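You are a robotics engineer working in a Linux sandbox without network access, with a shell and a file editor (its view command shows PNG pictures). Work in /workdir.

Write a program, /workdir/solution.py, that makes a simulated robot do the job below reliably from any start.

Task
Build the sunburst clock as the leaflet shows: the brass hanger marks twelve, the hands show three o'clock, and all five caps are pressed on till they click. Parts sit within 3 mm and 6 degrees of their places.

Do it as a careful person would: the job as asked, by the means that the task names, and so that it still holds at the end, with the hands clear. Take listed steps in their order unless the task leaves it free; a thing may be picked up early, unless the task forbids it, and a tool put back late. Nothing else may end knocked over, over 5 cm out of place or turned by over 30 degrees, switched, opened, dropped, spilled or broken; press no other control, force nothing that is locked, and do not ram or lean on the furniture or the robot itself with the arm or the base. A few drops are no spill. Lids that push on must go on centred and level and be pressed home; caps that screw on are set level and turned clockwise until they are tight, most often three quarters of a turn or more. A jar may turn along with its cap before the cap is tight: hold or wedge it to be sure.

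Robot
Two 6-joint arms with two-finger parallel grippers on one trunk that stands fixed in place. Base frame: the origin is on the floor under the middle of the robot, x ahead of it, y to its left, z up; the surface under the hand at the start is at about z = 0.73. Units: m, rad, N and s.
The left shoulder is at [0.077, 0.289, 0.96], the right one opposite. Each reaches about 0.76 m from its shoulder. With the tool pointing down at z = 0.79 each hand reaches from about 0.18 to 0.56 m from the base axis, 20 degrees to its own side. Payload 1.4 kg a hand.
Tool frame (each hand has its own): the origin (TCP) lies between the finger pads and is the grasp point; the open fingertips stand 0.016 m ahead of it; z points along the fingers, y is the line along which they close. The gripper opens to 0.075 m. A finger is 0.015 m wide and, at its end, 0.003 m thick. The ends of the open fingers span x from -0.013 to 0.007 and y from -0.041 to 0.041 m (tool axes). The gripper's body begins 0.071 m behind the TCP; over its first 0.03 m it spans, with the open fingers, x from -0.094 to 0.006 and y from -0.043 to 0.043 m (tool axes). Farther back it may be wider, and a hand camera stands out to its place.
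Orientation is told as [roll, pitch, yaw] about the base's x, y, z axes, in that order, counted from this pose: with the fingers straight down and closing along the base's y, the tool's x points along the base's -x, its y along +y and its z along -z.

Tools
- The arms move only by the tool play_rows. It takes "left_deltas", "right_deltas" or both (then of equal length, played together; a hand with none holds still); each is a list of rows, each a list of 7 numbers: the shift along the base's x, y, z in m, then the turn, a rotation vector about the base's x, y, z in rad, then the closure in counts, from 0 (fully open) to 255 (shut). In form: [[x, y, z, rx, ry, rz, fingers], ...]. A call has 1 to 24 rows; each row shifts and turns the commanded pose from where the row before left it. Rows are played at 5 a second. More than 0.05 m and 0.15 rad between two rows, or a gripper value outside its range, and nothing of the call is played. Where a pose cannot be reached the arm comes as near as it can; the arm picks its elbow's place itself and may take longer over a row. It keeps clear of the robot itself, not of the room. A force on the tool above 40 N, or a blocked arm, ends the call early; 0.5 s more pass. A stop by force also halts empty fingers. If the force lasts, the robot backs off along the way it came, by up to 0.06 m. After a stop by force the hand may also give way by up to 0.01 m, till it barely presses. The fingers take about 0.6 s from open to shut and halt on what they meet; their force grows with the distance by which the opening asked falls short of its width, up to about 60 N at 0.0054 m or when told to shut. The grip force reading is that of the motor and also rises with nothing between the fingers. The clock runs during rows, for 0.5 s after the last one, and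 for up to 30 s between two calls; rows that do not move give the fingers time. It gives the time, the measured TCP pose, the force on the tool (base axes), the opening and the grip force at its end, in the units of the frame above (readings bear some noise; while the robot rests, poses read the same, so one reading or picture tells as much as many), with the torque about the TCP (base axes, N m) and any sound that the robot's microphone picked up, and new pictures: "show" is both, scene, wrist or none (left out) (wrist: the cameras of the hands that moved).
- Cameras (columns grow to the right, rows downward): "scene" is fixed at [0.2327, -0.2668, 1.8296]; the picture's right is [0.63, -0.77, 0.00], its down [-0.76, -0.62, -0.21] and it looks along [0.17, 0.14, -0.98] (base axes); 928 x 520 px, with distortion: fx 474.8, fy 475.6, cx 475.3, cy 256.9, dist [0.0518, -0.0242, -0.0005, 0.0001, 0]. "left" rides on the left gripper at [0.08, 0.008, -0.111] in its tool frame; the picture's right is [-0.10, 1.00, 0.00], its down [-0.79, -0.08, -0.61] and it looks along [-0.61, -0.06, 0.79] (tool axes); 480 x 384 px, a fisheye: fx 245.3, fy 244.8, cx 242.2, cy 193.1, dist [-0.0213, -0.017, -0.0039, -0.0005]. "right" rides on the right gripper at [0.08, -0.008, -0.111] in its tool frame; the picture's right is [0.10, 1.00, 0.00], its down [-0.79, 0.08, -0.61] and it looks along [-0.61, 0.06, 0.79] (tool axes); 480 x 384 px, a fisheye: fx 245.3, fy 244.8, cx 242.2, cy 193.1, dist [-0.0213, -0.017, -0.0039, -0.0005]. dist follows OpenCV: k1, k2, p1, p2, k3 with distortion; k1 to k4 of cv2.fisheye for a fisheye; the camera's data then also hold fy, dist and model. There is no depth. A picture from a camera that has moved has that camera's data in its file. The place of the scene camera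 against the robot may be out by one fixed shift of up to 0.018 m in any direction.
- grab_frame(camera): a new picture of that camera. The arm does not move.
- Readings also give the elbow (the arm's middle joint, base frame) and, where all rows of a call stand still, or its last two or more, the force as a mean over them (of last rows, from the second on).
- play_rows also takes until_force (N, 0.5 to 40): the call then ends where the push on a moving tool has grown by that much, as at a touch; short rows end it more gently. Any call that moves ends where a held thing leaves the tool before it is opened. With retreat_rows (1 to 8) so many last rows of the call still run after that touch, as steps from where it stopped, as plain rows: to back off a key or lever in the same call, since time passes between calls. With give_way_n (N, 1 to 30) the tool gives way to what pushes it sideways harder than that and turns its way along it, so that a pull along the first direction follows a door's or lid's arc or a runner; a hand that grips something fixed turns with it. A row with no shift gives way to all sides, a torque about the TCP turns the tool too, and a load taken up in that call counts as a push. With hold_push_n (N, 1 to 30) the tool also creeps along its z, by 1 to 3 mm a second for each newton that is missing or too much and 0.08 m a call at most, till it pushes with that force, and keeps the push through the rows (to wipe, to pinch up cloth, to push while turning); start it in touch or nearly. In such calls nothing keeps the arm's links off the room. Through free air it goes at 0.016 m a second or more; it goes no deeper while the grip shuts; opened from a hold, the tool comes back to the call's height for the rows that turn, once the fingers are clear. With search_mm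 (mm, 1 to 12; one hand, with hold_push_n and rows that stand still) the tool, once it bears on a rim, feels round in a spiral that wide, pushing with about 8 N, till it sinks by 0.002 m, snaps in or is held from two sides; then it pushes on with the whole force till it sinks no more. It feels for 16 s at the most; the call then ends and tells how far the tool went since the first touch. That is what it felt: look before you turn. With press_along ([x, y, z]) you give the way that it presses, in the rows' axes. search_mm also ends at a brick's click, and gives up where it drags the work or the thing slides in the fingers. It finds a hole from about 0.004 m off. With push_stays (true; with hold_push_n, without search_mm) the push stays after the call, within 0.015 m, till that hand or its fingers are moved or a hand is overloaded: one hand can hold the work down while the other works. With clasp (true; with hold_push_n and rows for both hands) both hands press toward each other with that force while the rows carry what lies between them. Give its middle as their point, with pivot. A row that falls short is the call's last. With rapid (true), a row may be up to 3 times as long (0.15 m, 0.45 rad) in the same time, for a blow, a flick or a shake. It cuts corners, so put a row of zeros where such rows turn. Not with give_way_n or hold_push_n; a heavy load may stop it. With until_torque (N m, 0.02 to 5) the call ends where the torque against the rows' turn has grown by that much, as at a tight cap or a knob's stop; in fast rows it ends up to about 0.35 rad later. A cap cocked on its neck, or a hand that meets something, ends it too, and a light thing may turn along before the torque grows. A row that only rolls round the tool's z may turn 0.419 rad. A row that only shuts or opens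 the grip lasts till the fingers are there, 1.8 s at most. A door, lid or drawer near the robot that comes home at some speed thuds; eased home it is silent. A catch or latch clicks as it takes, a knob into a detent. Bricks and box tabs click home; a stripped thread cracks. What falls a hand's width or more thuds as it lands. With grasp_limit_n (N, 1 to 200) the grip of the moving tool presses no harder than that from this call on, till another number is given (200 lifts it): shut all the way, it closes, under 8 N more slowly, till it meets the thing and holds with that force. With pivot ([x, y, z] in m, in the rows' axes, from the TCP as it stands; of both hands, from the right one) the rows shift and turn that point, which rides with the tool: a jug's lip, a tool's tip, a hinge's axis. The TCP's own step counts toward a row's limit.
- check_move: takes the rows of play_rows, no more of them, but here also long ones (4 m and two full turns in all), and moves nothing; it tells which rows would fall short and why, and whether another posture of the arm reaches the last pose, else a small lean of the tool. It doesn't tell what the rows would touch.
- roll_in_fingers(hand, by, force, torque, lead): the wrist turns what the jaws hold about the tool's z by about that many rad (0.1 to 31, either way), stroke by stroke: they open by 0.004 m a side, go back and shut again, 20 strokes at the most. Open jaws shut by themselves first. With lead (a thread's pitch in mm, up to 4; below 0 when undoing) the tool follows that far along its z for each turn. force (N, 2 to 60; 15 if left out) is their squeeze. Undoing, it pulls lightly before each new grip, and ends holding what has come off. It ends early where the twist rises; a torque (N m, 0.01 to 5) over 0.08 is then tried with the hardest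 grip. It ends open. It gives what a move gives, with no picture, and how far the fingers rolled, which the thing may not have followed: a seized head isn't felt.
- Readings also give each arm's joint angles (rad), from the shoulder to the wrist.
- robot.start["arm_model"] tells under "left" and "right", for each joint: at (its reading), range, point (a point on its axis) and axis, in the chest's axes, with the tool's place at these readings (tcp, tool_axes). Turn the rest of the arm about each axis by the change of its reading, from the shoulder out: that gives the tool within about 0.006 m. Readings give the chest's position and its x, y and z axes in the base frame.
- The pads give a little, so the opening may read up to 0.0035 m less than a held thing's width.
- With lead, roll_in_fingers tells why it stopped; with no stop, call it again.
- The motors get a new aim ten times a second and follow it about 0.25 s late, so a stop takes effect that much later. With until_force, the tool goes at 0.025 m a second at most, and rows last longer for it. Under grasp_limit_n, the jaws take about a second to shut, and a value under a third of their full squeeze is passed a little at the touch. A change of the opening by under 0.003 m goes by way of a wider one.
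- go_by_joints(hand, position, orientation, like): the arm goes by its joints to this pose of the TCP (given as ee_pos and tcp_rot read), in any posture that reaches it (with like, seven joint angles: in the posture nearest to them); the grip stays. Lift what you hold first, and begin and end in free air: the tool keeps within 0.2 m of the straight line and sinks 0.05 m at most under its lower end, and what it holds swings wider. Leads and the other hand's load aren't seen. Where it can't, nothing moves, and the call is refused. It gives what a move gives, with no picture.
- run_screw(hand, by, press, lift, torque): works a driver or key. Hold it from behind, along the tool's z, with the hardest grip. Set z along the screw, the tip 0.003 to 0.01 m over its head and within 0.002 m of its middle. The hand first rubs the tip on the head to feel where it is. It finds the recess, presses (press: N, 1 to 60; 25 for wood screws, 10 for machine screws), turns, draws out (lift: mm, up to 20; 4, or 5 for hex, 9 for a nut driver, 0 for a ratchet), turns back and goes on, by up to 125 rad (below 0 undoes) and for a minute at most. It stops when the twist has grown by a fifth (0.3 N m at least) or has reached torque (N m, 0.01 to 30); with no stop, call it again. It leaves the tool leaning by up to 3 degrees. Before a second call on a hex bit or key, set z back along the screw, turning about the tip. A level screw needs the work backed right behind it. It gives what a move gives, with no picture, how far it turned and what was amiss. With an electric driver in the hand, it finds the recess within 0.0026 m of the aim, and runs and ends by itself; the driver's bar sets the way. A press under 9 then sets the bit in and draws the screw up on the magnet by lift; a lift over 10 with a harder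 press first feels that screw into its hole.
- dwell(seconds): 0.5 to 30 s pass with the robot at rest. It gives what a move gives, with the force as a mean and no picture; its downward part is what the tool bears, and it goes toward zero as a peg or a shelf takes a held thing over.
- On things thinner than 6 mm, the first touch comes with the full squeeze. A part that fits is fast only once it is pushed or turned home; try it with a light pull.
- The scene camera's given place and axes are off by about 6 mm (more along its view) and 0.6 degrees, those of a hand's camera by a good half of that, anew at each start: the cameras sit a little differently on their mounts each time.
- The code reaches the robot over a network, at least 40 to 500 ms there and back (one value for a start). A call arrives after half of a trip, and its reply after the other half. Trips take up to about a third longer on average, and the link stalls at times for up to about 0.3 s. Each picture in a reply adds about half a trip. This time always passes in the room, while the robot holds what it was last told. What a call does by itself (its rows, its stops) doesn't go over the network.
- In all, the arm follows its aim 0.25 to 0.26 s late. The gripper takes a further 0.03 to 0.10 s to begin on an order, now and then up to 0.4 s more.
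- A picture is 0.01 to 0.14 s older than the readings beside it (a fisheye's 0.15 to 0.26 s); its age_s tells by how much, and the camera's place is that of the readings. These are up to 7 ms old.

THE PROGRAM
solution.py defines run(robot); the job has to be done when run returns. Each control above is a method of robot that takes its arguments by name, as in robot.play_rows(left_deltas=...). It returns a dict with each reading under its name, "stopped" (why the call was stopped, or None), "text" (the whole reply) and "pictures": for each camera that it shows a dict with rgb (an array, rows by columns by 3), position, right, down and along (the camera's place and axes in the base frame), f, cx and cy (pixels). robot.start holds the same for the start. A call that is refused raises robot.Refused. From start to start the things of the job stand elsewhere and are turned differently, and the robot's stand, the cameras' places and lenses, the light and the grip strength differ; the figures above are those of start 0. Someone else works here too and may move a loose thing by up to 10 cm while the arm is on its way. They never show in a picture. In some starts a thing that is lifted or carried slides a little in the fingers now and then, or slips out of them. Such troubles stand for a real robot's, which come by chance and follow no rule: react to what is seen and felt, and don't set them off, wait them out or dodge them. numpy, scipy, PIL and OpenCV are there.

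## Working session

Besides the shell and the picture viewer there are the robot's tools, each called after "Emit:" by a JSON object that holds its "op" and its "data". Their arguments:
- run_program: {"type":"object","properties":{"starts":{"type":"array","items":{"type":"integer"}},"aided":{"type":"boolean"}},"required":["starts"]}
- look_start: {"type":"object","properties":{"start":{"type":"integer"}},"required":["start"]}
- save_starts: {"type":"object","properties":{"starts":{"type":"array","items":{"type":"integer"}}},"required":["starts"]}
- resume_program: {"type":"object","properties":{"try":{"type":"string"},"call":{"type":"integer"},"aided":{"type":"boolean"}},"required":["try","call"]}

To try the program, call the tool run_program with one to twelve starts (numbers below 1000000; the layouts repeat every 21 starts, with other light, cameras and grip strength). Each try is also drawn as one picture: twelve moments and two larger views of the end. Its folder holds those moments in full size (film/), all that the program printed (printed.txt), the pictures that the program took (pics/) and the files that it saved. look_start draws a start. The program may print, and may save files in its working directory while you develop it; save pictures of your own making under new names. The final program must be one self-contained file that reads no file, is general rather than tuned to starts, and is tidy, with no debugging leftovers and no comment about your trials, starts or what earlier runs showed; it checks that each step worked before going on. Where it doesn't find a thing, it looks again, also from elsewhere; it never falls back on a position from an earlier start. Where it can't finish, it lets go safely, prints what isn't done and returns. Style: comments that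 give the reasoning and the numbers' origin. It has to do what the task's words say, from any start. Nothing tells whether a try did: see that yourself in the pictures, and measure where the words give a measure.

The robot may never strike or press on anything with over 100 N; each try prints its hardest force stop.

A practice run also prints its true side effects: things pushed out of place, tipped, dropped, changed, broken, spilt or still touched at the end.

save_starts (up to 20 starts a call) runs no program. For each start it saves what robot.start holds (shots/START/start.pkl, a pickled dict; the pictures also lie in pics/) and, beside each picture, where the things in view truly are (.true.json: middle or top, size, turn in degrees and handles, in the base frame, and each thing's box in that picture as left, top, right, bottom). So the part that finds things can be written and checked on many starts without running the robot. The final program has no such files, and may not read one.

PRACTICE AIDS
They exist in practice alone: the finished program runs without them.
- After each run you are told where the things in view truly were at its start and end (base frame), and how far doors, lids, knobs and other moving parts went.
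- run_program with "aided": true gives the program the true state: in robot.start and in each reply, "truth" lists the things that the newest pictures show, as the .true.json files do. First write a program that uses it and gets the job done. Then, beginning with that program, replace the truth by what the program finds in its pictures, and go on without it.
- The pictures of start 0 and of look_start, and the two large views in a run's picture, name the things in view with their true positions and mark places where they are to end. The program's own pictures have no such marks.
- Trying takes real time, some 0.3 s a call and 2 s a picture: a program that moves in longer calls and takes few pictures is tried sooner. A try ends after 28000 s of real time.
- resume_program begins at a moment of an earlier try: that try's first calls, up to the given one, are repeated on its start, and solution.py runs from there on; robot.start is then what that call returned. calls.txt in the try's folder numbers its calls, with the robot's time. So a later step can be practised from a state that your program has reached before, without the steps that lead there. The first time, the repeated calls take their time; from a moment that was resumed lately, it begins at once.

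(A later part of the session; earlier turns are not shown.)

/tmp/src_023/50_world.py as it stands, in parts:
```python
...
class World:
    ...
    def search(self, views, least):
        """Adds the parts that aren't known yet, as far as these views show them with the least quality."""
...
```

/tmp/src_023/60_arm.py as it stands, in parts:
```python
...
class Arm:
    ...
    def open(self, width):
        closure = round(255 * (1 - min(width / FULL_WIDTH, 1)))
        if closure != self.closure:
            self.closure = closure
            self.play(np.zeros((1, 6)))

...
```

```bash
cd /workdir; cat src/50_world.py
```

```text
# ---------------------------------------------------------------- the table top as a map

CELL = 2 * MM
MAP_CORNER = np.array([0.12, -0.88])
MAP = np.stack(np.mgrid[:380, :660], -1) * CELL + MAP_CORNER  # the middle of each cell


def cells(points):
    index = np.clip(((points[..., :2] - MAP_CORNER) / CELL + 0.5).astype(int), 0, np.array(MAP.shape[:2]) - 1)
    return index[..., 0], index[..., 1]


def window(points, margin):
    """The part of the map round some points."""
    low, high = cells(points.min(0) - margin), cells(points.max(0) + margin)
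    return slice(low[0], high[0] + 1), slice(low[1], high[1] + 1)


def disc(radius):
    return cv2.getStructuringElement(cv2.MORPH_ELLIPSE, (2 * round(radius / CELL) + 1,) * 2)


def paint(heights, shape, pose):
    """Raises a map of heights to the top of a shape."""
    area = window(apply(pose, np.vstack(shape.solids)), CELL)
    top = shape.moved(pose).top(MAP[area].reshape(-1, 2))
    heights[area] = np.maximum(heights[area], top.reshape(heights[area].shape))


def resting_poses(kind, pose, heights):
    """How a part can lie near a place: on the facet of the ground's hull that is under its middle.

    Close to a step the middle may be on either side, so the facets 8 mm round it count as well.
    """
    level = shift(*pose[:2, 3]) @ rz(heading(pose))
    ground = np.c_[kind.footprint, heights[cells(apply(level, at_height(kind.footprint, 0)))]]
    planes = ConvexHull(np.vstack([ground, np.r_[kind.middle, 0]])).equations
    planes = planes[planes[:, 2] > 0.5]
    poses = []
    for point in kind.middle + np.vstack([(0, 0), circle(min(8 * MM, kind.radius / 3), 6)]) if len(planes) else []:
        z = -(planes[:, :2] @ point + planes[:, 3]) / planes[:, 2]
        normal, along = planes[z.argmin(), :3], np.cross((0, 1, 0), planes[z.argmin(), :3])
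        tilted = shift(*point, z.min())
        tilted[:3, :3] = np.c_[unit(along), np.cross(normal, unit(along)), normal]
        tilted = level @ tilted @ shift(*-point)
        if all(norm(tilted[:3, 2] - other[:3, 2]) > 3 * DEG for other in poses):
            poses.append(tilted)
    return poses


# ---------------------------------------------------------------- finding things

# Tints and their spread, as those of the kinds; shadows spread the brightness.
SURROUNDINGS = {"board": ((0, 0, -0.1), (0.035, 0.03, 0.3)), "table": ((0.17, -0.19, 0.08), (0.03, 0.035, 0.2)),
                "base": ((0.24, -0.30, 0), (0.04, 0.05, 0.3)), "paper": ((0.06, -0.03, 0.2), (0.035, 0.04, 0.2)),
                "gleam": ((0.2, -0.75, 0.1), (0.05, 0.12, 0.25))}


def likeness(colours):
    """For colours relative to the board's, the probability of each kind's tint and of each of the surroundings."""
    level = np.log(np.maximum(colours, 0) + 0.03).astype(np.float32)
    tint = np.stack([level[..., 0] - level[..., 1], level[..., 2] - level[..., 1], level[..., 1] - 0.03])
    density = {}
    for name, (mean, sigma) in {**SURROUNDINGS, **{kind: kind.tint for kind in KINDS if kind is not MINUTE_HAND}}.items():
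        distance = sum(((part - m) / s) ** 2 for part, m, s in zip(tint, mean, sigma))
        density[name] = (1 + distance / 6) ** -4.5 * float(1e-4 / np.prod(sigma))
    total = sum(density.values()) + 2e-4
    density[MINUTE_HAND] = density[HOUR_HAND]
    density[CAP] = density[CAP] + density.pop("gleam")
    # In bright light maple is as pale as table or paper, or burns out to the board's hue.
    density["pale"] = density[MAPLE] + density["table"] + density["paper"] + density["board"] * (colours[..., 1] > 1.25)
    return {name: value / total for name, value in density.items()}


def mosaic(views, heights):
    """The colours on a surface as seen from above, each cell mostly from the view that is nearest and steepest."""
    colours, total = np.zeros(MAP.shape[:2] + (3,), np.float32), np.full(MAP.shape[:2], 1e-9, np.float32)
    for view in views:
        area = window(view.pose[None, :3, 3], 0.42)
        points = np.dstack([MAP[area], heights[area]])
        sight, pixels = view.pose[:3, 3] - points, view.project(points)
        steepness = sight[..., 2] / norm(sight)
        weight = view.shows(pixels) * (steepness > 0.45) * steepness ** 8 / norm(sight) ** 4
        colours[area] += weight[..., None] * view.colours(pixels) / view.white
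        total[area] += weight
    return colours / total[..., None], total > 1e-6


def match_outline(kind, share, allowed, least=0.27):
    """Level poses at which a map of a kind's likeness is high inside the kind's outline and low just outside."""
    hints = (cv2.blur(share, (3, 3) if kind.radius < 0.02 else (5, 5)) > least) & allowed
    count, labels = cv2.connectedComponents(cv2.dilate(hints.astype(np.uint8), disc(8 * MM)))
    half = int(kind.radius / CELL) + 5
    turns = [0.0] if kind.is_round else np.arange(0, 360, 10) * DEG
    templates = []
    for turn in turns:
        inside = np.zeros((2 * half + 1,) * 2, np.float32)
        inside[tuple(((kind.footprint - kind.middle) @ rz(turn)[:2, :2].T / CELL + half).round().astype(int).T)] = 1
        ring = cv2.dilate(inside, disc(8 * MM)) - cv2.dilate(inside, disc(2 * MM))
        templates.append(inside / inside.sum() - ring / ring.sum())
    found = []
    for label in range(1, count):
        blob = labels == label
        if (hints & blob).sum() * CELL ** 2 < 0.2 * len(kind.footprint) * (1.5 * MM) ** 2:
            continue
        area = window(MAP[blob], kind.radius / 2)
        scores = np.array([cv2.filter2D(share[area], -1, template, borderType=cv2.BORDER_REPLICATE)
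                           for template in templates]) * (blob & allowed)[area]
        while scores.max() > least:
            turn, i, j = np.unravel_index(scores.argmax(), scores.shape)
            found.append((scores.max(), shift(*MAP[area][i, j]) @ rz(turns[turn]) @ shift(*-kind.middle)))
            scores[:, norm(MAP[area] - MAP[area][i, j]) < max(0.55 * kind.radius, 11 * MM)] = 0
    return found


def side_contrast(view, pose):
    """How much brighter a wedge's top is than what lies beside it (as a logarithm), on the side where that is least."""
    radius = np.linspace(25, 95, 15) * MM
    contrasts = []
    for side in (1, -1):
        inner, outer = (view.project(apply(pose, at_height(np.c_[radius - PIN_CIRCLE, side * (wedge_half_width(radius) + by)], WEDGE_THICK)))
                        for by in (-2.5 * MM, 2.5 * MM))
        ratio = (view.colours(inner)[:, 2].clip(0) + 8) / (view.colours(outer)[:, 2].clip(0) + 8)
        shown = view.shows(inner) & view.shows(outer)
        contrasts += [np.log(np.median(ratio[shown]))] if shown.sum() > 3 else []
    return min(contrasts, default=1)


def outline_of(mask, smallest):
    """The convex hull of the largest patch of a mask, once everything thinner than `smallest` is gone."""
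    opened = cv2.morphologyEx(mask.astype(np.uint8), cv2.MORPH_OPEN, disc(smallest / 2))
    count, labels, sizes, _ = cv2.connectedComponentsWithStats(cv2.dilate(opened, disc(smallest)))
    hull = np.zeros(mask.shape, np.uint8)
    if count > 1:
        patch = (labels == 1 + sizes[1:, cv2.CC_STAT_AREA].argmax()) * opened
        cv2.fillConvexPoly(hull, cv2.convexHull(cv2.findNonZero(patch)), 1)
    return hull > 0


def hole_contrast(view, top):
    """How much darker the middle of a cap's top is than the ring round it, in units of that ring's unevenness."""
    middles = top + at_height(np.mgrid[-2:3, -2:3].reshape(2, -1).T * 0.75 * MM, 0)[:, None]
    ring, hole = (np.log(view.colours(view.project(middles + at_height(points, 0))).mean(-1).clip(0) + 8)
                  for points in (circle(5.2 * MM, 16), np.vstack([circle(2 * MM, 8), circle(MM, 4)])))
    level = np.median(ring, 1, keepdims=True)
    return (np.percentile(level - hole, 70, axis=1) / (abs(ring - level).mean(1) + 0.05)).max()


class Part:
    def __init__(self, kind, pose, quality=1.0):
        self.kind, self.pose, self.quality = kind, pose, quality
        self.fitted = self.is_home = self.doubted = False  # done with; heard or felt to be down; wouldn't go on its pin
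        self.moves, self.tried = 0, []  # how often it was laid out, and the grasps tried since

    @property
    def middle(self):
        return apply(self.pose, np.r_[self.kind.middle, self.kind.height / 2])

    def overlap(self, other):
        """The share of this part's volume that another part claims too."""
        inner = apply(inverse(other.pose) @ self.pose, self.kind.tops[::3] * (1, 1, 0.5))
        return ((other.kind.shape.top(inner[:, :2]) > inner[:, 2]) & (inner[:, 2] > -MM)).mean()


class World:
    """What is known of the table top: the fixed things as a map of heights, and the parts."""

    def __init__(self, board):
        self.board = self.clock = board
        self.parts, self.former, self.seats = [], [], []
        self.block_bonus = dict.fromkeys(HANDS, 0.15)  # a hand is most likely on its block till it has been gripped
        local = apply(inverse(board), at_height(MAP.reshape(-1, 2), 0)).reshape(MAP.shape[:2] + (3,))
        self.board_depth, self.base_distance = board_depth(local), norm(local[..., :2])
        self.ground = np.where(self.board_depth > 0, BOARD_TOP, TABLE)
        for radius, height in ((BASE_RADIUS, RIM_TOP), (RIM_RADIUS, FLOOR)):
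            self.ground[self.base_distance < radius] = BOARD_TOP + height
        self.fixed, self.in_play = self.ground.copy(), np.ones(MAP.shape[:2], bool)
        self.unexplained = ~self.in_play  # ground that doesn't look bare, though no part is known there
        self.landmarks = board_shape() + base_shape()

    def white(self, views):
        """The board's colour as one camera sees it; all tints are relative to it."""
        colours, seen = mosaic(views, self.ground)
        return np.median(colours[seen & (self.board_depth > 0.01) & (self.base_distance > 0.14)], 0)

    def learn_surroundings(self, views):
        """Finds the table's outline, the leaflet, the cloth, and the hanger that marks twelve."""
        colours, seen = mosaic(views, self.ground)
        share = {name: value * seen for name, value in likeness(colours).items()}
        table = outline_of((share["table"] + share[MAPLE] > 0.5) | (self.board_depth > 0), 0.03)
        leaflet = outline_of((share["paper"] > 0.7) & (MAP[..., 0] > self.board[0, 3] + 0.2), 0.012)
        # The cloth has the colour of brass, but is wider than any cap.
        yellow = cv2.morphologyEx((share[CAP] > 0.4).astype(np.uint8), cv2.MORPH_CLOSE, disc(2 * MM))
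        cloth = cv2.morphologyEx(cv2.morphologyEx(yellow, cv2.MORPH_OPEN, disc(10 * MM)), cv2.MORPH_CLOSE, disc(0.04)) > 0
        # The leaflet leans back by 32 degrees from its foot; 1.8 is a little steeper. Cleats ring the base.
        self.fixed += np.minimum(1.8 * CELL * np.cumsum(leaflet, 0), 0.26) + 0.01 * leaflet + 0.03 * cloth
        self.fixed[(self.base_distance > BASE_RADIUS) & (self.base_distance < 0.128)] = BOARD_TOP + 0.011
        # The tall and short pins tell the clock's angle up to a quarter turn, and the hanger tells the quarter.
        pins, prior = pins_shape(), spread([0.7 * MM] * 3, [0.1 * DEG] * 2, 3 * DEG)
        nearest = sorted(views, key=lambda view: -len(view.outline(pins, self.board)[0]) / norm(view.pose[:3, 3] - self.board[:3, 3]))[:6]
        trials = [[fit_edges(view, pins, self.board @ rz(turn), prior, [(self.landmarks, self.board)]) for view in nearest]
                  for turn in np.arange(0, 90, 6) * DEG]
        fits = max(trials, key=lambda fits: np.average([fit.support for fit in fits], weights=[fit.count + 1 for fit in fits]))
        quarters = self.board @ rz(np.median([heading(inverse(self.board) @ fit.pose) for fit in fits]) + np.arange(4) * np.pi / 2)
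        self.clock = quarters[share[CAP][cells(apply(quarters, at_height(circle(3 * MM, 8) + (0.126, 0), 0)))].sum(1).argmax()]
        self.landmarks += pins.moved(inverse(self.board) @ self.clock)
        for thing in [base_shape()] + [prism(circle(2.5 * MM, 8), FLOOR, SHORT_PIN if hour % 3 else TALL_PIN)
                                       .moved(hour_frame(hour) @ shift(PIN_CIRCLE)) for hour in range(12)]:
            paint(self.fixed, thing, self.clock)
        hanger = norm(MAP - apply(self.clock, np.array([0.123, 0, 0]))[:2]) < 0.016
        self.in_play = table & ~leaflet & ~cloth & ~hanger & (self.board_depth > -0.3)
        plain = np.where(self.board_depth > 0, share["board"] * (colours[..., 1] < 1.25), share["table"] + share["base"] + share[MAPLE]) > 0.3
        self.unexplained = cv2.morphologyEx((~plain & seen).astype(np.uint8), cv2.MORPH_OPEN, disc(4 * MM)) > 0

    def on_base(self, part):
        return self.base_distance[cells(part.middle)] < BASE_RADIUS

    def heights(self, without=()):
        heights = self.fixed.copy()
        for part in self.parts:
            if part not in without:
                paint(heights, part.kind.shape, part.pose)
        return heights

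    def blockers(self, point, without=()):
        """What may hide something at a point."""
        return [(part.kind.shape, part.pose) for part in self.parts if part not in without
                and norm(part.middle - point) < 0.14] + [(self.landmarks, self.board)]

    def clearest(self, views, kind, pose):
        """The views, the best for seeing a part first."""
        def worth(view):
            outline = apply(pose, at_height(kind.footprint[::7], kind.height))
            sight = view.pose[:3, 3] - pose[:3, 3]
            return view.shows(view.project(outline)).mean() ** 3 * sight[2] / norm(sight) ** 3
        return sorted(views, key=worth, reverse=True)

    def locate(self, kind, pose, view, sigma, without=()):
        """The part of a kind that lies near a pose, with a quality from 0 to 1: its edges' support, if its tint is right.
        Seen at a slant a top may gleam in any colour, so the tint counts little for a part that is known already."""
        ground = self.ground if self.base_distance[cells(pose[:3, 3])] > 0.16 else self.heights(without)
        blockers = self.blockers(pose[:3, 3], without)
        for sigma in (sigma, 1.5 * MM):
            # A cap is too small for its size in the picture to tell its height.
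            prior = spread([sigma] * 2, (0.5 if kind.upright is CAP else 1.2) * MM, [1.5 * DEG] * 2, 1e-4 if kind.is_round else sigma / kind.radius)
            poses = resting_poses(kind, pose, ground)
            starts = [(lying, 0) for lying in poses]
            # On its pin a part lies lower than the map of heights allows; that is likelier than lying askew on top.
            starts += [(seat @ rz(heading(pose) - heading(seat)), 0.1) for other, seat in self.seats
                       if other is kind and norm(seat[:2, 3] - pose[:2, 3]) < 8 * MM]
            if kind in HANDS:
                starts += [(shift(*pose[:2, 3], self.ground[cells(pose[:3, 3])] + BLOCK) @ rz(heading(pose)), self.block_bonus[kind])]
            fits = [(fit_edges(view, kind.shape, lying, prior, blockers), bonus) for lying, bonus in starts]
            fit = max(fits, key=lambda item: item[0].support + item[1], default=[Fit(pose, prior, 0.0, 0)])[0]
            pose = fit.pose
        known = any(part in self.parts for part in without)
        quality = fit.support * np.clip((self.tinted(kind, pose, view) or 0) / 0.5, 0.8 * known, 1)
        # The table can be as pale as maple, and the board's edge and a shadow make half a wedge's outline.
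        if kind is MAPLE:
            quality *= np.clip(side_contrast(view, pose) / 0.12, 0.45, 1)
        return Part(kind, pose, quality)

    def locate_askew(self, part, view):
        """A part that has fallen onto pins or other parts may lie at any tilt. So free a fit always scores a little higher."""
        kind, blockers, fits = part.kind, self.blockers(part.middle, [part]), []
        starts = [part.pose] + resting_poses(kind, part.pose, self.ground)[:1] + resting_poses(kind, part.pose, self.heights([part]))[:2]
        for pose in [shift(*step) @ start for start in starts for step in np.vstack([(0, 0), circle(8 * MM, 5)])]:
            for sigma in (4 * MM, 2 * MM):
                fit = fit_edges(view, kind.shape, pose, spread([sigma] * 3, [sigma / kind.radius] * 3), blockers)
                pose = fit.pose
            fits.append(fit)
        fit = max(fits, key=lambda fit: fit.support)
        return Part(kind, fit.pose, (fit.support - 0.09) * min((self.tinted(kind, fit.pose, view) or 0) / 0.5, 1))

    def relocate(self, part, view):
        """A known part as a view shows it. Its place is searched more widely, and a cap is tried in every posture."""
        found = [self.locate(part.kind, part.pose, view, 2.5 * MM, [part])]
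        if found[0].quality < 0.62 and (found[0].quality > 0.15 or part in self.parts):
            middle = shift(*part.middle)
            motions = [shift(*step) for step in circle(5 * MM, 5)]
            if found[0].quality < 0.4 and part in self.parts:
                motions += [shift(*step) for step in circle(11 * MM, 7)]
                motions += [middle @ rz(turn * DEG) @ inverse(middle) for turn in (-24, -12, 12, 24) if not part.kind.is_round]
            found += [self.locate(part.kind, motion @ part.pose, view, 2.5 * MM, [part]) for motion in motions]
        best = max(found, key=lambda seen: seen.quality - 8 * norm(seen.middle - part.middle))
        if best.quality < 0.55 and part.kind in WEDGES + [ROSETTE] and (part in self.parts or self.on_base(part)):
            best = max(best, self.locate_askew(part, view), key=lambda seen: seen.quality)
        if part.kind.upright is CAP and best.quality > 0.3:
            centre = shift(*best.middle[:2], part.pose[2, 3]) @ rz(heading(part.pose))
            others = [(kind, turn) for kind in CAP.postures for turn in ([0] if kind.is_round else np.arange(8) * np.pi / 4)]
            found = [best] + [self.locate(kind, centre @ rz(turn), view, 1.5 * MM, [part]) for kind, turn in others]
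            trace("   postures", best.middle * 1e3, np.array([seen.quality * 100 for seen in found]))  #DBG
            # An upturned cap's edges are faint, but its hole tells it. A cap rarely lies on its side, unless it was laid so.
            hole = max(hole_contrast(view, apply(seen.pose, np.r_[0, 0, CAP.height])) for seen in found[1:3])
            bonus = {CAP: 0.09 - 0.06 * part.doubted, UPTURNED_CAP: 0.13 + hole / 40, LYING_CAP: 0.16 * (part.kind is LYING_CAP)}
            trace("   hole", hole)  #DBG
            best = max(found, key=lambda seen: seen.quality + bonus[seen.kind])
            # From afar or at a slant the postures look alike.
            sight = view.pose[:3, 3] - best.middle
            if best.kind is not part.kind and (norm(sight) > 0.2 or sight[2] < 0.62 * norm(sight)):
                best = Part(part.kind, shift(*(best.middle - part.middle)[:2]) @ part.pose, best.quality)
        return best

    def clash(self, part, without=None):
        """True if a part seems to lie where another one is."""
        return any(max(part.overlap(other), other.overlap(part)) > 0.3 for other in self.parts
                   if other is not without and norm(other.middle - part.middle) < 0.1)

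    def forget(self, part):
        if part in self.parts:
            self.parts.remove(part)
            self.former.append(part)

    def forget_moved(self, view, blockers):
        """Drops the loose parts whose places are plainly empty in a view."""
        eye = view.pose[:3, 3]
        for part in [part for part in self.parts if not part.fitted]:
            sight = eye - part.middle
            if norm(sight) < 0.3 and sight[2] > 0.6 * norm(sight) and part.kind.upright is not CAP:
                share = self.tinted(part.kind, part.pose, view, 0.9)
                hidden = any(shape.hides(apply(inverse(place), eye), apply(inverse(place), part.middle[None]))[0]
                             for shape, place in blockers + self.blockers(part.middle, [part]))
                if share is not None and share < 0.15 and not hidden and self.locate(part.kind, part.pose, view, 2.5 * MM, [part]).quality < 0.4:
                    trace("   gone", part.kind.name, part.middle * 1e3)  #DBG
                    self.forget(part)

    def tinted(self, kind, pose, view, least=0.4):
        """The share of a part's top that has the right tint, or None if too little of it is in the picture."""
        pixels = view.project(apply(pose, kind.tops[::3]))
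        shown = view.shows(pixels)
        if shown.mean() < least:
            return None
        share = likeness(view.colours(pixels[shown]) / view.white)
        return share["pale" if kind is MAPLE else kind.upright].mean()

    def missing(self, kind):
        return kind.count - sum(part.kind.upright is kind for part in self.parts)

    def search(self, views, least):
        """Adds the parts that aren't known yet, as far as these views show them with the least quality."""
        surface = self.ground.copy()
        for part in self.parts:
            if part.fitted:
                paint(surface, part.kind.shape, part.pose)
        colours, seen = mosaic(views, surface + 0.01)
        share = likeness(colours)
        # Maple is told from the table by being brighter than its surroundings.
        brighter = cv2.morphologyEx(np.log(np.maximum(colours[..., 2], 0.03)), cv2.MORPH_TOPHAT, disc(24 * MM))
        share[MAPLE] = share["pale"] * np.clip(brighter / 0.25 - 0.2, 0, 1)
        # Highlights and reflections eat into a cap's brass.
        share[CAP] = np.maximum(share[CAP], 0.7 * cv2.dilate(share[CAP], disc(2 * MM)))
        found = []
        for kind in filter(self.missing, KINDS):
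            taken = np.zeros(surface.shape)
            for part in self.parts:
                if part.kind.tint is kind.tint:
                    paint(taken, part.kind.shape, part.pose)
            open_ground = seen & self.in_play & (cv2.dilate(taken, disc(2 * MM)) == 0)
            matches = match_outline(kind, share[kind].astype(np.float32), open_ground)
            # Sunlit patches of the table give many hints of maple.
            for _, pose in sorted(matches, key=lambda match: -match[0])[:self.missing(kind) + (12 if kind is MAPLE else 4)]:
                trace("   match", kind.name, pose[:2, 3] * 1e3, _)  #DBG
                pose[2, 3] = surface[cells(pose[:3, 3])]
                parts = [self.relocate(Part(kind, pose), view) for view in self.clearest(views, kind, pose)[:2]]
                found.append(max(parts, key=lambda part: part.quality + 0.2 * (part is parts[0])))
                found[-1].quality = np.mean([part.quality for part in parts])
        for part in sorted(found, key=lambda part: -part.quality):
            trace("   found", part.kind.name, part.middle * 1e3, round(part.quality, 2), self.clash(part))  #DBG
            if part.quality > least and self.missing(part.kind.upright) and not self.clash(part):
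                self.parts.append(part)
                self.unexplained &= norm(MAP - part.middle[:2]) > part.kind.radius + 0.012
                # What has been tried on a part still counts when it is found again.
                for old in self.former:
                    if old.kind.upright is part.kind.upright and norm(old.middle - part.middle) < 0.015:
                        part.tried, part.moves, part.doubted = old.tried, old.moves, old.doubted
```

```bash
cd /workdir; cat > /tmp/gw.py <<'E'
import re,glob,numpy as np
rows=[]
for f in sorted(glob.glob('/workdir/runs/02[123]_start*/printed.txt')):
    cur=None
    for l in open(f):
        m=re.search(r'PICK (padauk|maple|walnut).*lean (\S+) turn (\S+) z (\S+) w (\S+) (\S+)',l)
        if 'PICK' in l: cur=None
        if m: cur=(f.split('/')[3],m.group(1),'fine' in l,*map(float,m.groups()[1:]))
        m=re.search(r'gripped (\S+)',l)
        if m and cur: rows.append(cur+(float(m.group(1)),)); cur=None
print(len(rows))
for fine in (True,False):
    r=[x for x in rows if x[2]==fine]
    d=np.array([x[-1]-x[6] for x in r]); q=np.array([x[-1]/x[6] for x in r])
    print(fine,len(r),np.percentile(d,[0,1,2,5,10,50,90,100]).round(1),np.percentile(q,[0,1,2,5,10,50,90,100]).round(2))
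for x in sorted(rows,key=lambda x:x[-1]/x[6])[:42]: print(x, round(x[-1]/x[6],2))
E
python3 /tmp/gw.py; sed -n 1,60p src/35_models.py
```

```text
0


# ---------------------------------------------------------------- the kit and the gripper
# Sizes were measured from pictures. Heights on the base count from the top of the board that it stands on;
# the frame of a part has its origin at the part's underside.

TABLE = 0.730
BOARD_TOP = TABLE + 9 * MM
BOARD_LOW, BOARD_HIGH = np.array([-137.7, -399.5]) * MM, np.array([160.8, 399.5]) * MM  # corners, from the base's middle
BASE_RADIUS, RIM_RADIUS = 111.7 * MM, 101.1 * MM  # the rim's outer and inner side
FLOOR, RIM_TOP, SHORT_PIN, TALL_PIN, ARBOR_TOP = np.array([22.0, 26.8, 27.3, 40.3, 68.4]) * MM
DIAL = 35.6 * MM  # where a finger meets the top of a wedge that is in its place
PIN_CIRCLE = 80 * MM
WEDGE_TIP, WEDGE_END, WEDGE_GAP, WEDGE_THICK = np.array([16.6, 99.6, 0.33, 13.05]) * MM


def rectangle(low, high):
    return np.array([low, (high[0], low[1]), high, (low[0], high[1])])


def hour_frame(hour):
    """In the base's frame x points to twelve, and the hours run clockwise."""
    return rz(-hour * np.pi / 6)


def wedge_half_width(radius):
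    return radius * np.tan(np.pi / 12) - WEDGE_GAP


def wedge_shape():
    """A twelfth of the dial along x, with its origin at the pin hole."""
    arc = np.linspace(-1, 1, 9) * (np.pi / 12 - WEDGE_GAP / WEDGE_END)
    tip = wedge_half_width(WEDGE_TIP)
    outline = np.vstack([(WEDGE_TIP, -tip), WEDGE_END * np.c_[np.cos(arc), np.sin(arc)], (WEDGE_TIP, tip)])
    return prism(outline - (PIN_CIRCLE, 0), 0, WEDGE_THICK)


def hand_shape(widest, half_width, tip):
    """A clock hand along x (sizes in mm): the hub, and the blade and the tail at the hub's foot."""
    blade = prism(np.array([(10.4, -3.3), (widest, -half_width), (tip, 0), (widest, half_width), (10.4, 3.3)]) * MM, 0, 2 * MM)
    tail = prism(np.array([(-26, -6), (-10.4, -3.8), (-10.4, 3.8), (-26, 6)]) * MM, 0, 2 * MM)
    return lathe([(11, 0), (11, 9)], 24) + bore(3.1, 9) + blade + tail


def base_shape():
    rings = lathe([(111.7, 0), (111.7, 26.8), (101.1, 26.8), (101.1, 21)], 96, 8 * MM, solid=False)
    rings = Shape(rings.edges, [np.vstack([at_height(circle(BASE_RADIUS, 24), z) for z in (0, FLOOR - 2 * MM)])])
    return rings + lathe([(14.7, 21), (14.7, 32.2)], 24, 4 * MM) + lathe([(2.7, 32.2), (2.7, 68.4)], 12, 3 * MM)


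def pins_shape():
    pins = [lathe([(2.5, FLOOR / MM), (2.5, (SHORT_PIN if hour % 3 else TALL_PIN) / MM)], 10, 4 * MM, solid=False)
            .moved(hour_frame(hour) @ shift(PIN_CIRCLE)) for hour in range(12)]
    return sum(pins[1:], pins[0])


class Kind:
    """A kind of part in one posture. Its tint is that of its top against the board's, with the tint's spread:
    log red/green, log blue/green and log brightness. `upright` is the same part the right way up, and
    `crown` the direction in which that one's top points here."""Traceback (most recent call last):
  File "/tmp/gw.py", line 15, in <module>
    print(fine,len(r),np.percentile(d,[0,1,2,5,10,50,90,100]).round(1),np.percentile(q,[0,1,2,5,10,50,90,100]).round(2))
                      ~~~~~~~~~~~~~^^^^^^^^^^^^^^^^^^^^^^^^^^
    return _quantile_unchecked(
        a, q, axis, out, overwrite_input, method, keepdims, weights)
    return _ureduce(a,
                    func=_quantile_ureduce_func,
    ...<5 lines>...
                    overwrite_input=overwrite_input,
                    method=method)
    r = func(a, **kwargs)
    result = _quantile(arr,
                       quantiles=q,
    ...<2 lines>...
                       out=out,
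                       weights=wgt)
    slices_having_nans = np.isnan(arr[-1, ...])
                                  ~~~^^^^^^^^^
IndexError: index -1 is out of bounds for axis 0 with size 0
```

```bash
cd /workdir; grep -h -A8 "PICK" runs/023_start0/printed.txt | head -24 | cut -c1-220; sed -n 60,116p src/35_models.py
```

```text
    `crown` the direction in which that one's top points here."""

    def __init__(self, name, count, shape, tint, is_round=False, upright=None, crown=(0, 0, 1)):
        self.name, self.count, self.shape, self.tint, self.is_round = name, count, shape, tint, is_round
        self.upright, self.crown, self.postures = upright or self, np.array(crown), []
        self.upright.postures.append(self)
        self.corners = np.vstack(shape.solids)
        self.height = self.corners[:, 2].max()
        grid = np.mgrid[-72:73:1.5, -30:31:1.5].reshape(2, -1).T * MM
        self.footprint = grid[shape.top(grid) > 0]
        self.tops = np.c_[self.footprint, shape.top(self.footprint)]
        self.middle = np.average(self.footprint, 0, self.tops[:, 2])
        self.radius = norm(self.footprint - self.middle).max()


PADAUK = Kind("padauk wedge", 4, wedge_shape() + bore(3, WEDGE_THICK / MM), ((0.70, -0.16, -0.5), (0.1, 0.06, 0.35)))
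MAPLE = Kind("maple wedge", 4, wedge_shape(), ((0.10, -0.13, 0.47), (0.035, 0.04, 0.14)))
WALNUT = Kind("walnut wedge", 4, wedge_shape(), ((0.27, -0.14, -0.6), (0.055, 0.06, 0.25)))
ROSETTE = Kind("rosette", 1, lathe([(25, 1), (25, 8.2)], 48, 3 * MM) + bore(3.1, 8.2),
               ((0.44, -0.34, -0.2), (0.05, 0.06, 0.2)), is_round=True)
HOUR_HAND = Kind("hour hand", 1, hand_shape(36, 6.5, 52), ((0.06, 0.03, -0.85), (0.05, 0.06, 0.3)))
MINUTE_HAND = Kind("minute hand", 1, hand_shape(54, 4.5, 71), HOUR_HAND.tint)
CAP = Kind("cap", 5, lathe([(7.3, 0), (7.3, 8.5), (5, 10.7), (0.5, 11.8)], 20, 1.5 * MM),
           ((0.31, -0.72, -0.45), (0.09, 0.2, 0.4)), is_round=True)
UPTURNED_CAP = Kind("upturned cap", 0, CAP.shape.moved(shift(z=CAP.height) @ ry(np.pi)) + bore(3, CAP.height / MM),
                    CAP.tint, is_round=True, upright=CAP, crown=(0, 0, -1))
LYING_CAP = Kind("lying cap", 0, CAP.shape.moved(shift(-CAP.height / 2, 0, 7.3 * MM) @ ry(np.pi / 2)),
                 CAP.tint, upright=CAP, crown=(1, 0, 0))
WEDGES, HANDS = [PADAUK, MAPLE, WALNUT], [HOUR_HAND, MINUTE_HAND]
INLAYS = [MAPLE, WALNUT]  # they go onto short pins, between wedges that are in their places
KINDS = WEDGES + [ROSETTE] + HANDS + [CAP]
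BLOCK = 7 * MM  # the hands are delivered on blocks of this height


def board_shape():
    edges = prism(rectangle(BOARD_LOW, BOARD_HIGH), TABLE - BOARD_TOP, 0, 10 * MM).edges
    return Shape(edges[edges[:, 2] > -MM], [])


# A finger in the tool's frame, in mm: z, front edge x, inner face and outer face y (from the opening's edge).
FINGER = np.array([(16, -5.2, 0.15, 2.5), (4.4, -15.8, 0.15, 4.7), (-10, -28.7, 0.9, 7.2), (-22.6, -42, 2.2, 12.2),
                   (-40, -70, 2.6, 19.6), (-54, -96, 2.4, 24), (-63, -96, 2.4, 23)]) * MM
FINGER_BACK = 7 * MM
FINGER_TIP = FINGER[0, 0]


def finger_rings(width, side):
    rings = [at_height(rectangle((front, width / 2 + inner), (FINGER_BACK, width / 2 + outer)), z)
             for z, front, inner, outer in FINGER[::-1]]
    return np.array(rings)[:, ::side] * (1, side, 1)


def fingertips_shape(width):
    """Only the outline of the fingers' ends: against the table it is sharp in any light."""
    edges = np.vstack([loft(finger_rings(width, side), 1.5 * MM).edges for side in (1, -1)])
    edges[:, 12] = 0
    return Shape(edges[edges[:, 2] > -30 * MM], [])
```

```bash
cd /workdir; ls runs | tail -20; ls runs/023_start0; cat exp/lg.sh; cat exp/dbg.py; cat exp/rec.py; head -c 1500 runs/023_start0/printed.txt
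```

```text
022_start15
022_start17
022_start2
022_start20
022_start4
022_start5
022_start7
022_start9
023_start0
023_start10
023_start12
023_start13
023_start15
023_start16
023_start18
023_start19
023_start20
023_start5
023_start6
023_start9
calls.txt
film
film.png
log.pkl
log.txt
pics
printed.txt
s
solution.py
#!/bin/bash
# lg.sh RUN [from_call to_call] [pattern]
awk -F'|' -v a=${2:-0} -v b=${3:-99999} '$1>=a && $1<=b' /workdir/runs/$1/log.txt | grep -E "${4:-PICK|FIT|LAY|seat|TROUBLE|SHOVE|DONE}" | sed 's/  */ /g; s/\[ /[/g; s/ wedge//; s/\. / /g; s/\.\]/]/g' | cut -c1-${W:-150}


# ---- development only
import os,sys
np.set_printoptions(precision=1,suppress=True,linewidth=200)
LOGF=open('log.txt','w') if '_start' in os.getcwd() else None
STATE={}
SC=np.r_[[1e3]*3,[1/DEG]*3]
def trace(*a):
    r=STATE.get('robot')
    if LOGF or STATE.get('loud'): print(*(['%d|%d'%(r.calls,r.clock)] if r else []),*[round(float(x),2) if isinstance(x,(float,np.floating)) else x for x in a],file=LOGF or sys.stdout,flush=True)
def snap(view,name,items=(),point=None,half=100,sc=3):
    if not LOGF: return
    im=cv2.resize(np.ascontiguousarray(view.rgb[:,:,::-1]),None,fx=sc,fy=sc,interpolation=cv2.INTER_CUBIC)
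    for sh,T,bl in items:
        for u in view.outline(sh,T,bl)[1]: cv2.circle(im,tuple(np.round(((u+.5)*sc-.5)*8).astype(int).tolist()),6,(0,255,0),-1,cv2.LINE_AA,3)
    u=np.clip((view.project(np.array(point))*sc).astype(int),half*sc,[im.shape[1]-half*sc,im.shape[0]-half*sc]); h=half*sc
    os.makedirs('s',exist_ok=True); cv2.imwrite('s/%04d_%s.jpg'%(STATE['robot'].calls,name),im[u[1]-h:u[1]+h,u[0]-h:u[0]+h])


# ---- development only: records every call and reply so that a run can be replayed offline
class Recorder:
    def __init__(self, robot):
        import pickle
        self._robot, self._file, self._dump = robot, open('log.pkl', 'wb'), pickle.dump
        self.Refused, self.start = robot.Refused, robot.start
        self.truth = robot.start.get('truth'); self.calls = 0; self.clock = 0
        self._save('start', {}, robot.start)

    def _save(self, name, kw, reply):
        if isinstance(reply, dict):
            reply = dict(reply)
            reply['pictures'] = {k: dict(p, rgb=int(p['rgb'].sum())) for k, p in (reply.get('pictures') or {}).items()}
        self._dump((name, kw, reply), self._file); self._file.flush()

    def __getattr__(self, name):
        def call(**kw):
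            self.calls += 1
            try:
                reply = getattr(self._robot, name)(**kw)
            except self.Refused as e:
                self._save(name, kw, str(e)); raise
            self._save(name, kw, reply)
            self.truth = reply.get('truth') or self.truth; self.clock = reply.get('clock', self.clock)
            return reply
        return call


_run = run


def run(robot):
    import time
    cv2.setNumThreads(1)
    try:
        STATE['robot']=Recorder(robot); _run(STATE['robot'])
    except SystemExit as e:
        print("cut off", e)
    finally:
        print('cpu %.0f' % time.process_time())
the left arm stopped: stopped in row 5 (left hand): the held thing left the tool; the comm
the padauk wedge is out of reach
the padauk wedge is out of reach
the padauk wedge is out of reach
the padauk wedge is out of reach
the padauk wedge is out of reach
the padauk wedge is out of reach
the padauk wedge is out of reach
the padauk wedge is out of reach
the padauk wedge is out of reach
the padauk wedge is out of reach
the padauk wedge is out of reach
the padauk wedge is out of reach
Not done: padauk wedge at 12
Not done: maple wedge at 1
Not done: maple wedge at 4
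Not done: maple wedge at 7
Not done: maple wedge at 10
Not done: walnut wedge at 2
Not done: walnut wedge at 5
Not done: walnut wedge at 8
Not done: walnut wedge at 11
Not done: cap at 12
Not done: cap at 3
Not done: cap at 6
Not done: cap at 9
Not done: rosette on the arbor
Not done: hour hand on the arbor
Not done: minute hand on the arbor
Not done: cap on the arbor
cpu 139
```

```bash
cd /workdir; grep -h "PICK" runs/023_start0/log.txt | head -3 | cut -c1-220; sed -i 's/printed.txt/log.txt/; s/PICK (padauk|maple|walnut)/PICK (padauk|maple|walnut)/' /tmp/gw.py; python3 /tmp/gw.py
```

```text
46|75 PICK padauk wedge [ 367.9 -450.   744.2] right cost 1.38 risk 0.36 direct fine lean 0.0 turn 0.0 z 5.0 w 43.0 57.0
70|123 PICK padauk wedge [ 275.3 -142.9  737.4] right cost 0.73 risk 0.38 direct fine lean 0.0 turn 0.0 z 5.0 w 43.0 57.0
102|176 PICK padauk wedge [ 530.3 -579.4  744.8] right cost 2.05 risk 1.71 direct fine lean 15.0 turn 0.0 z 5.0 w 43.0 57.0
470
True 339 [-43.  -41.4 -19.   -3.9  -2.7  -1.2   0.2   5.7] [0.   0.01 0.53 0.91 0.94 0.97 1.01 1.14]
False 131 [-49.8 -49.  -48.9 -43.  -39.8  -0.5   1.9   6.3] [0.   0.   0.   0.   0.   0.99 1.04 1.16]
('022_start11', 'maple', True, 0.0, 0.0, 8.0, 43.0, 57.0, 0.0) 0.0
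('022_start11', 'maple', False, 26.0, 0.0, 1.5, 49.0, 63.0, 0.0) 0.0
('022_start11', 'maple', False, 26.0, 0.0, 1.5, 49.0, 63.0, 0.0) 0.0
('022_start11', 'maple', True, 7.0, 0.0, 8.0, 43.0, 50.0, 0.0) 0.0
('022_start11', 'maple', False, 10.0, 0.0, 1.41, 46.0, 60.0, 0.0) 0.0
('022_start17', 'walnut', False, 28.0, 0.0, 8.0, 40.0, 54.0, 0.0) 0.0
('022_start17', 'walnut', False, 26.0, 0.0, 8.0, 43.0, 57.0, 0.0) 0.0
('022_start20', 'walnut', True, 15.0, 0.0, 8.0, 40.0, 54.0, 0.0) 0.0
('022_start20', 'walnut', True, 15.0, 0.0, 8.0, 40.0, 54.0, 0.0) 0.0
('022_start4', 'padauk', False, 40.0, -10.0, 6.0, 33.06, 47.06, 0.0) 0.0
('022_start4', 'maple', False, 28.0, 0.0, 8.0, 40.0, 54.0, 0.0) 0.0
('022_start5', 'walnut', False, 22.0, 0.0, 8.0, 40.0, 54.0, 0.0) 0.0
('023_start19', 'maple', False, 34.0, 0.0, 1.5, 43.0, 50.0, 0.0) 0.0
('023_start19', 'maple', False, 22.0, 0.0, 1.5, 43.0, 57.0, 0.0) 0.0
('023_start5', 'maple', False, 45.0, 20.0, 1.5, 49.83, 63.83, 0.0) 0.0
('023_start6', 'padauk', False, 45.0, -20.0, 6.0, 48.81, 62.81, 0.0) 0.0
('022_start20', 'walnut', False, 22.0, 0.0, 8.0, 40.0, 54.0, 0.2) 0.01
('022_start20', 'walnut', False, 22.0, 0.0, 8.0, 40.0, 54.0, 0.2) 0.01
('022_start20', 'walnut', False, 22.0, 0.0, 8.0, 40.0, 54.0, 0.2) 0.01
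('022_start4', 'walnut', True, 0.0, 0.0, 8.0, 43.0, 57.0, 0.6) 0.01
('022_start11', 'maple', True, 0.0, 0.0, 8.0, 43.0, 57.0, 0.8) 0.02
('022_start11', 'maple', False, 22.0, 0.0, 8.0, 40.0, 54.0, 0.8) 0.02
('022_start11', 'maple', True, 15.0, 0.0, 8.0, 40.0, 54.0, 0.9) 0.02
('022_start5', 'walnut', True, 15.0, 0.0, 8.0, 40.0, 54.0, 27.4) 0.68
('022_start15', 'maple', False, 45.86, 20.0, 1.48, 49.83, 56.83, 35.4) 0.71
('022_start5', 'walnut', True, 15.0, 0.0, 8.0, 40.0, 54.0, 28.9) 0.72
('023_start0', 'padauk', False, 45.0, 0.0, 1.5, 43.0, 57.0, 34.6) 0.8
('022_start0', 'padauk', True, 15.0, 0.0, 5.0, 43.0, 57.0, 34.7) 0.81
('022_start7', 'padauk', False, 45.0, 20.0, 1.5, 49.83, 63.83, 40.5) 0.81
('022_start2', 'maple', False, 45.0, 20.0, 1.5, 49.83, 63.83, 41.8) 0.84
('022_start7', 'walnut', True, 15.0, 0.0, 8.0, 40.0, 54.0, 33.7) 0.84
('022_start20', 'walnut', True, 15.0, 0.0, 8.0, 40.0, 54.0, 34.1) 0.85
('023_start10', 'padauk', False, 45.0, -20.0, 1.5, 49.83, 63.83, 42.5) 0.85
('022_start20', 'walnut', True, 15.0, 0.0, 8.0, 40.0, 54.0, 34.8) 0.87
('022_start15', 'padauk', False, 45.0, -10.0, 1.5, 45.4, 59.4, 39.8) 0.88
('023_start15', 'padauk', False, 45.0, -10.0, 1.5, 45.4, 59.4, 39.8) 0.88
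('022_start0', 'padauk', False, 45.0, 10.0, 1.5, 33.58, 47.58, 30.2) 0.9
('022_start20', 'padauk', True, 22.0, 0.0, 5.0, 43.0, 57.0, 38.7) 0.9
('022_start11', 'padauk', False, 45.0, 10.0, 6.0, 44.19, 58.19, 39.8) 0.9
('022_start5', 'padauk', True, 15.0, 0.0, 5.0, 43.0, 57.0, 38.8) 0.9
('022_start5', 'walnut', False, 22.0, 0.0, 1.5, 43.0, 57.0, 38.8) 0.9
('022_start13', 'maple', True, 0.0, 0.0, 8.0, 43.0, 57.0, 39.0) 0.91
```

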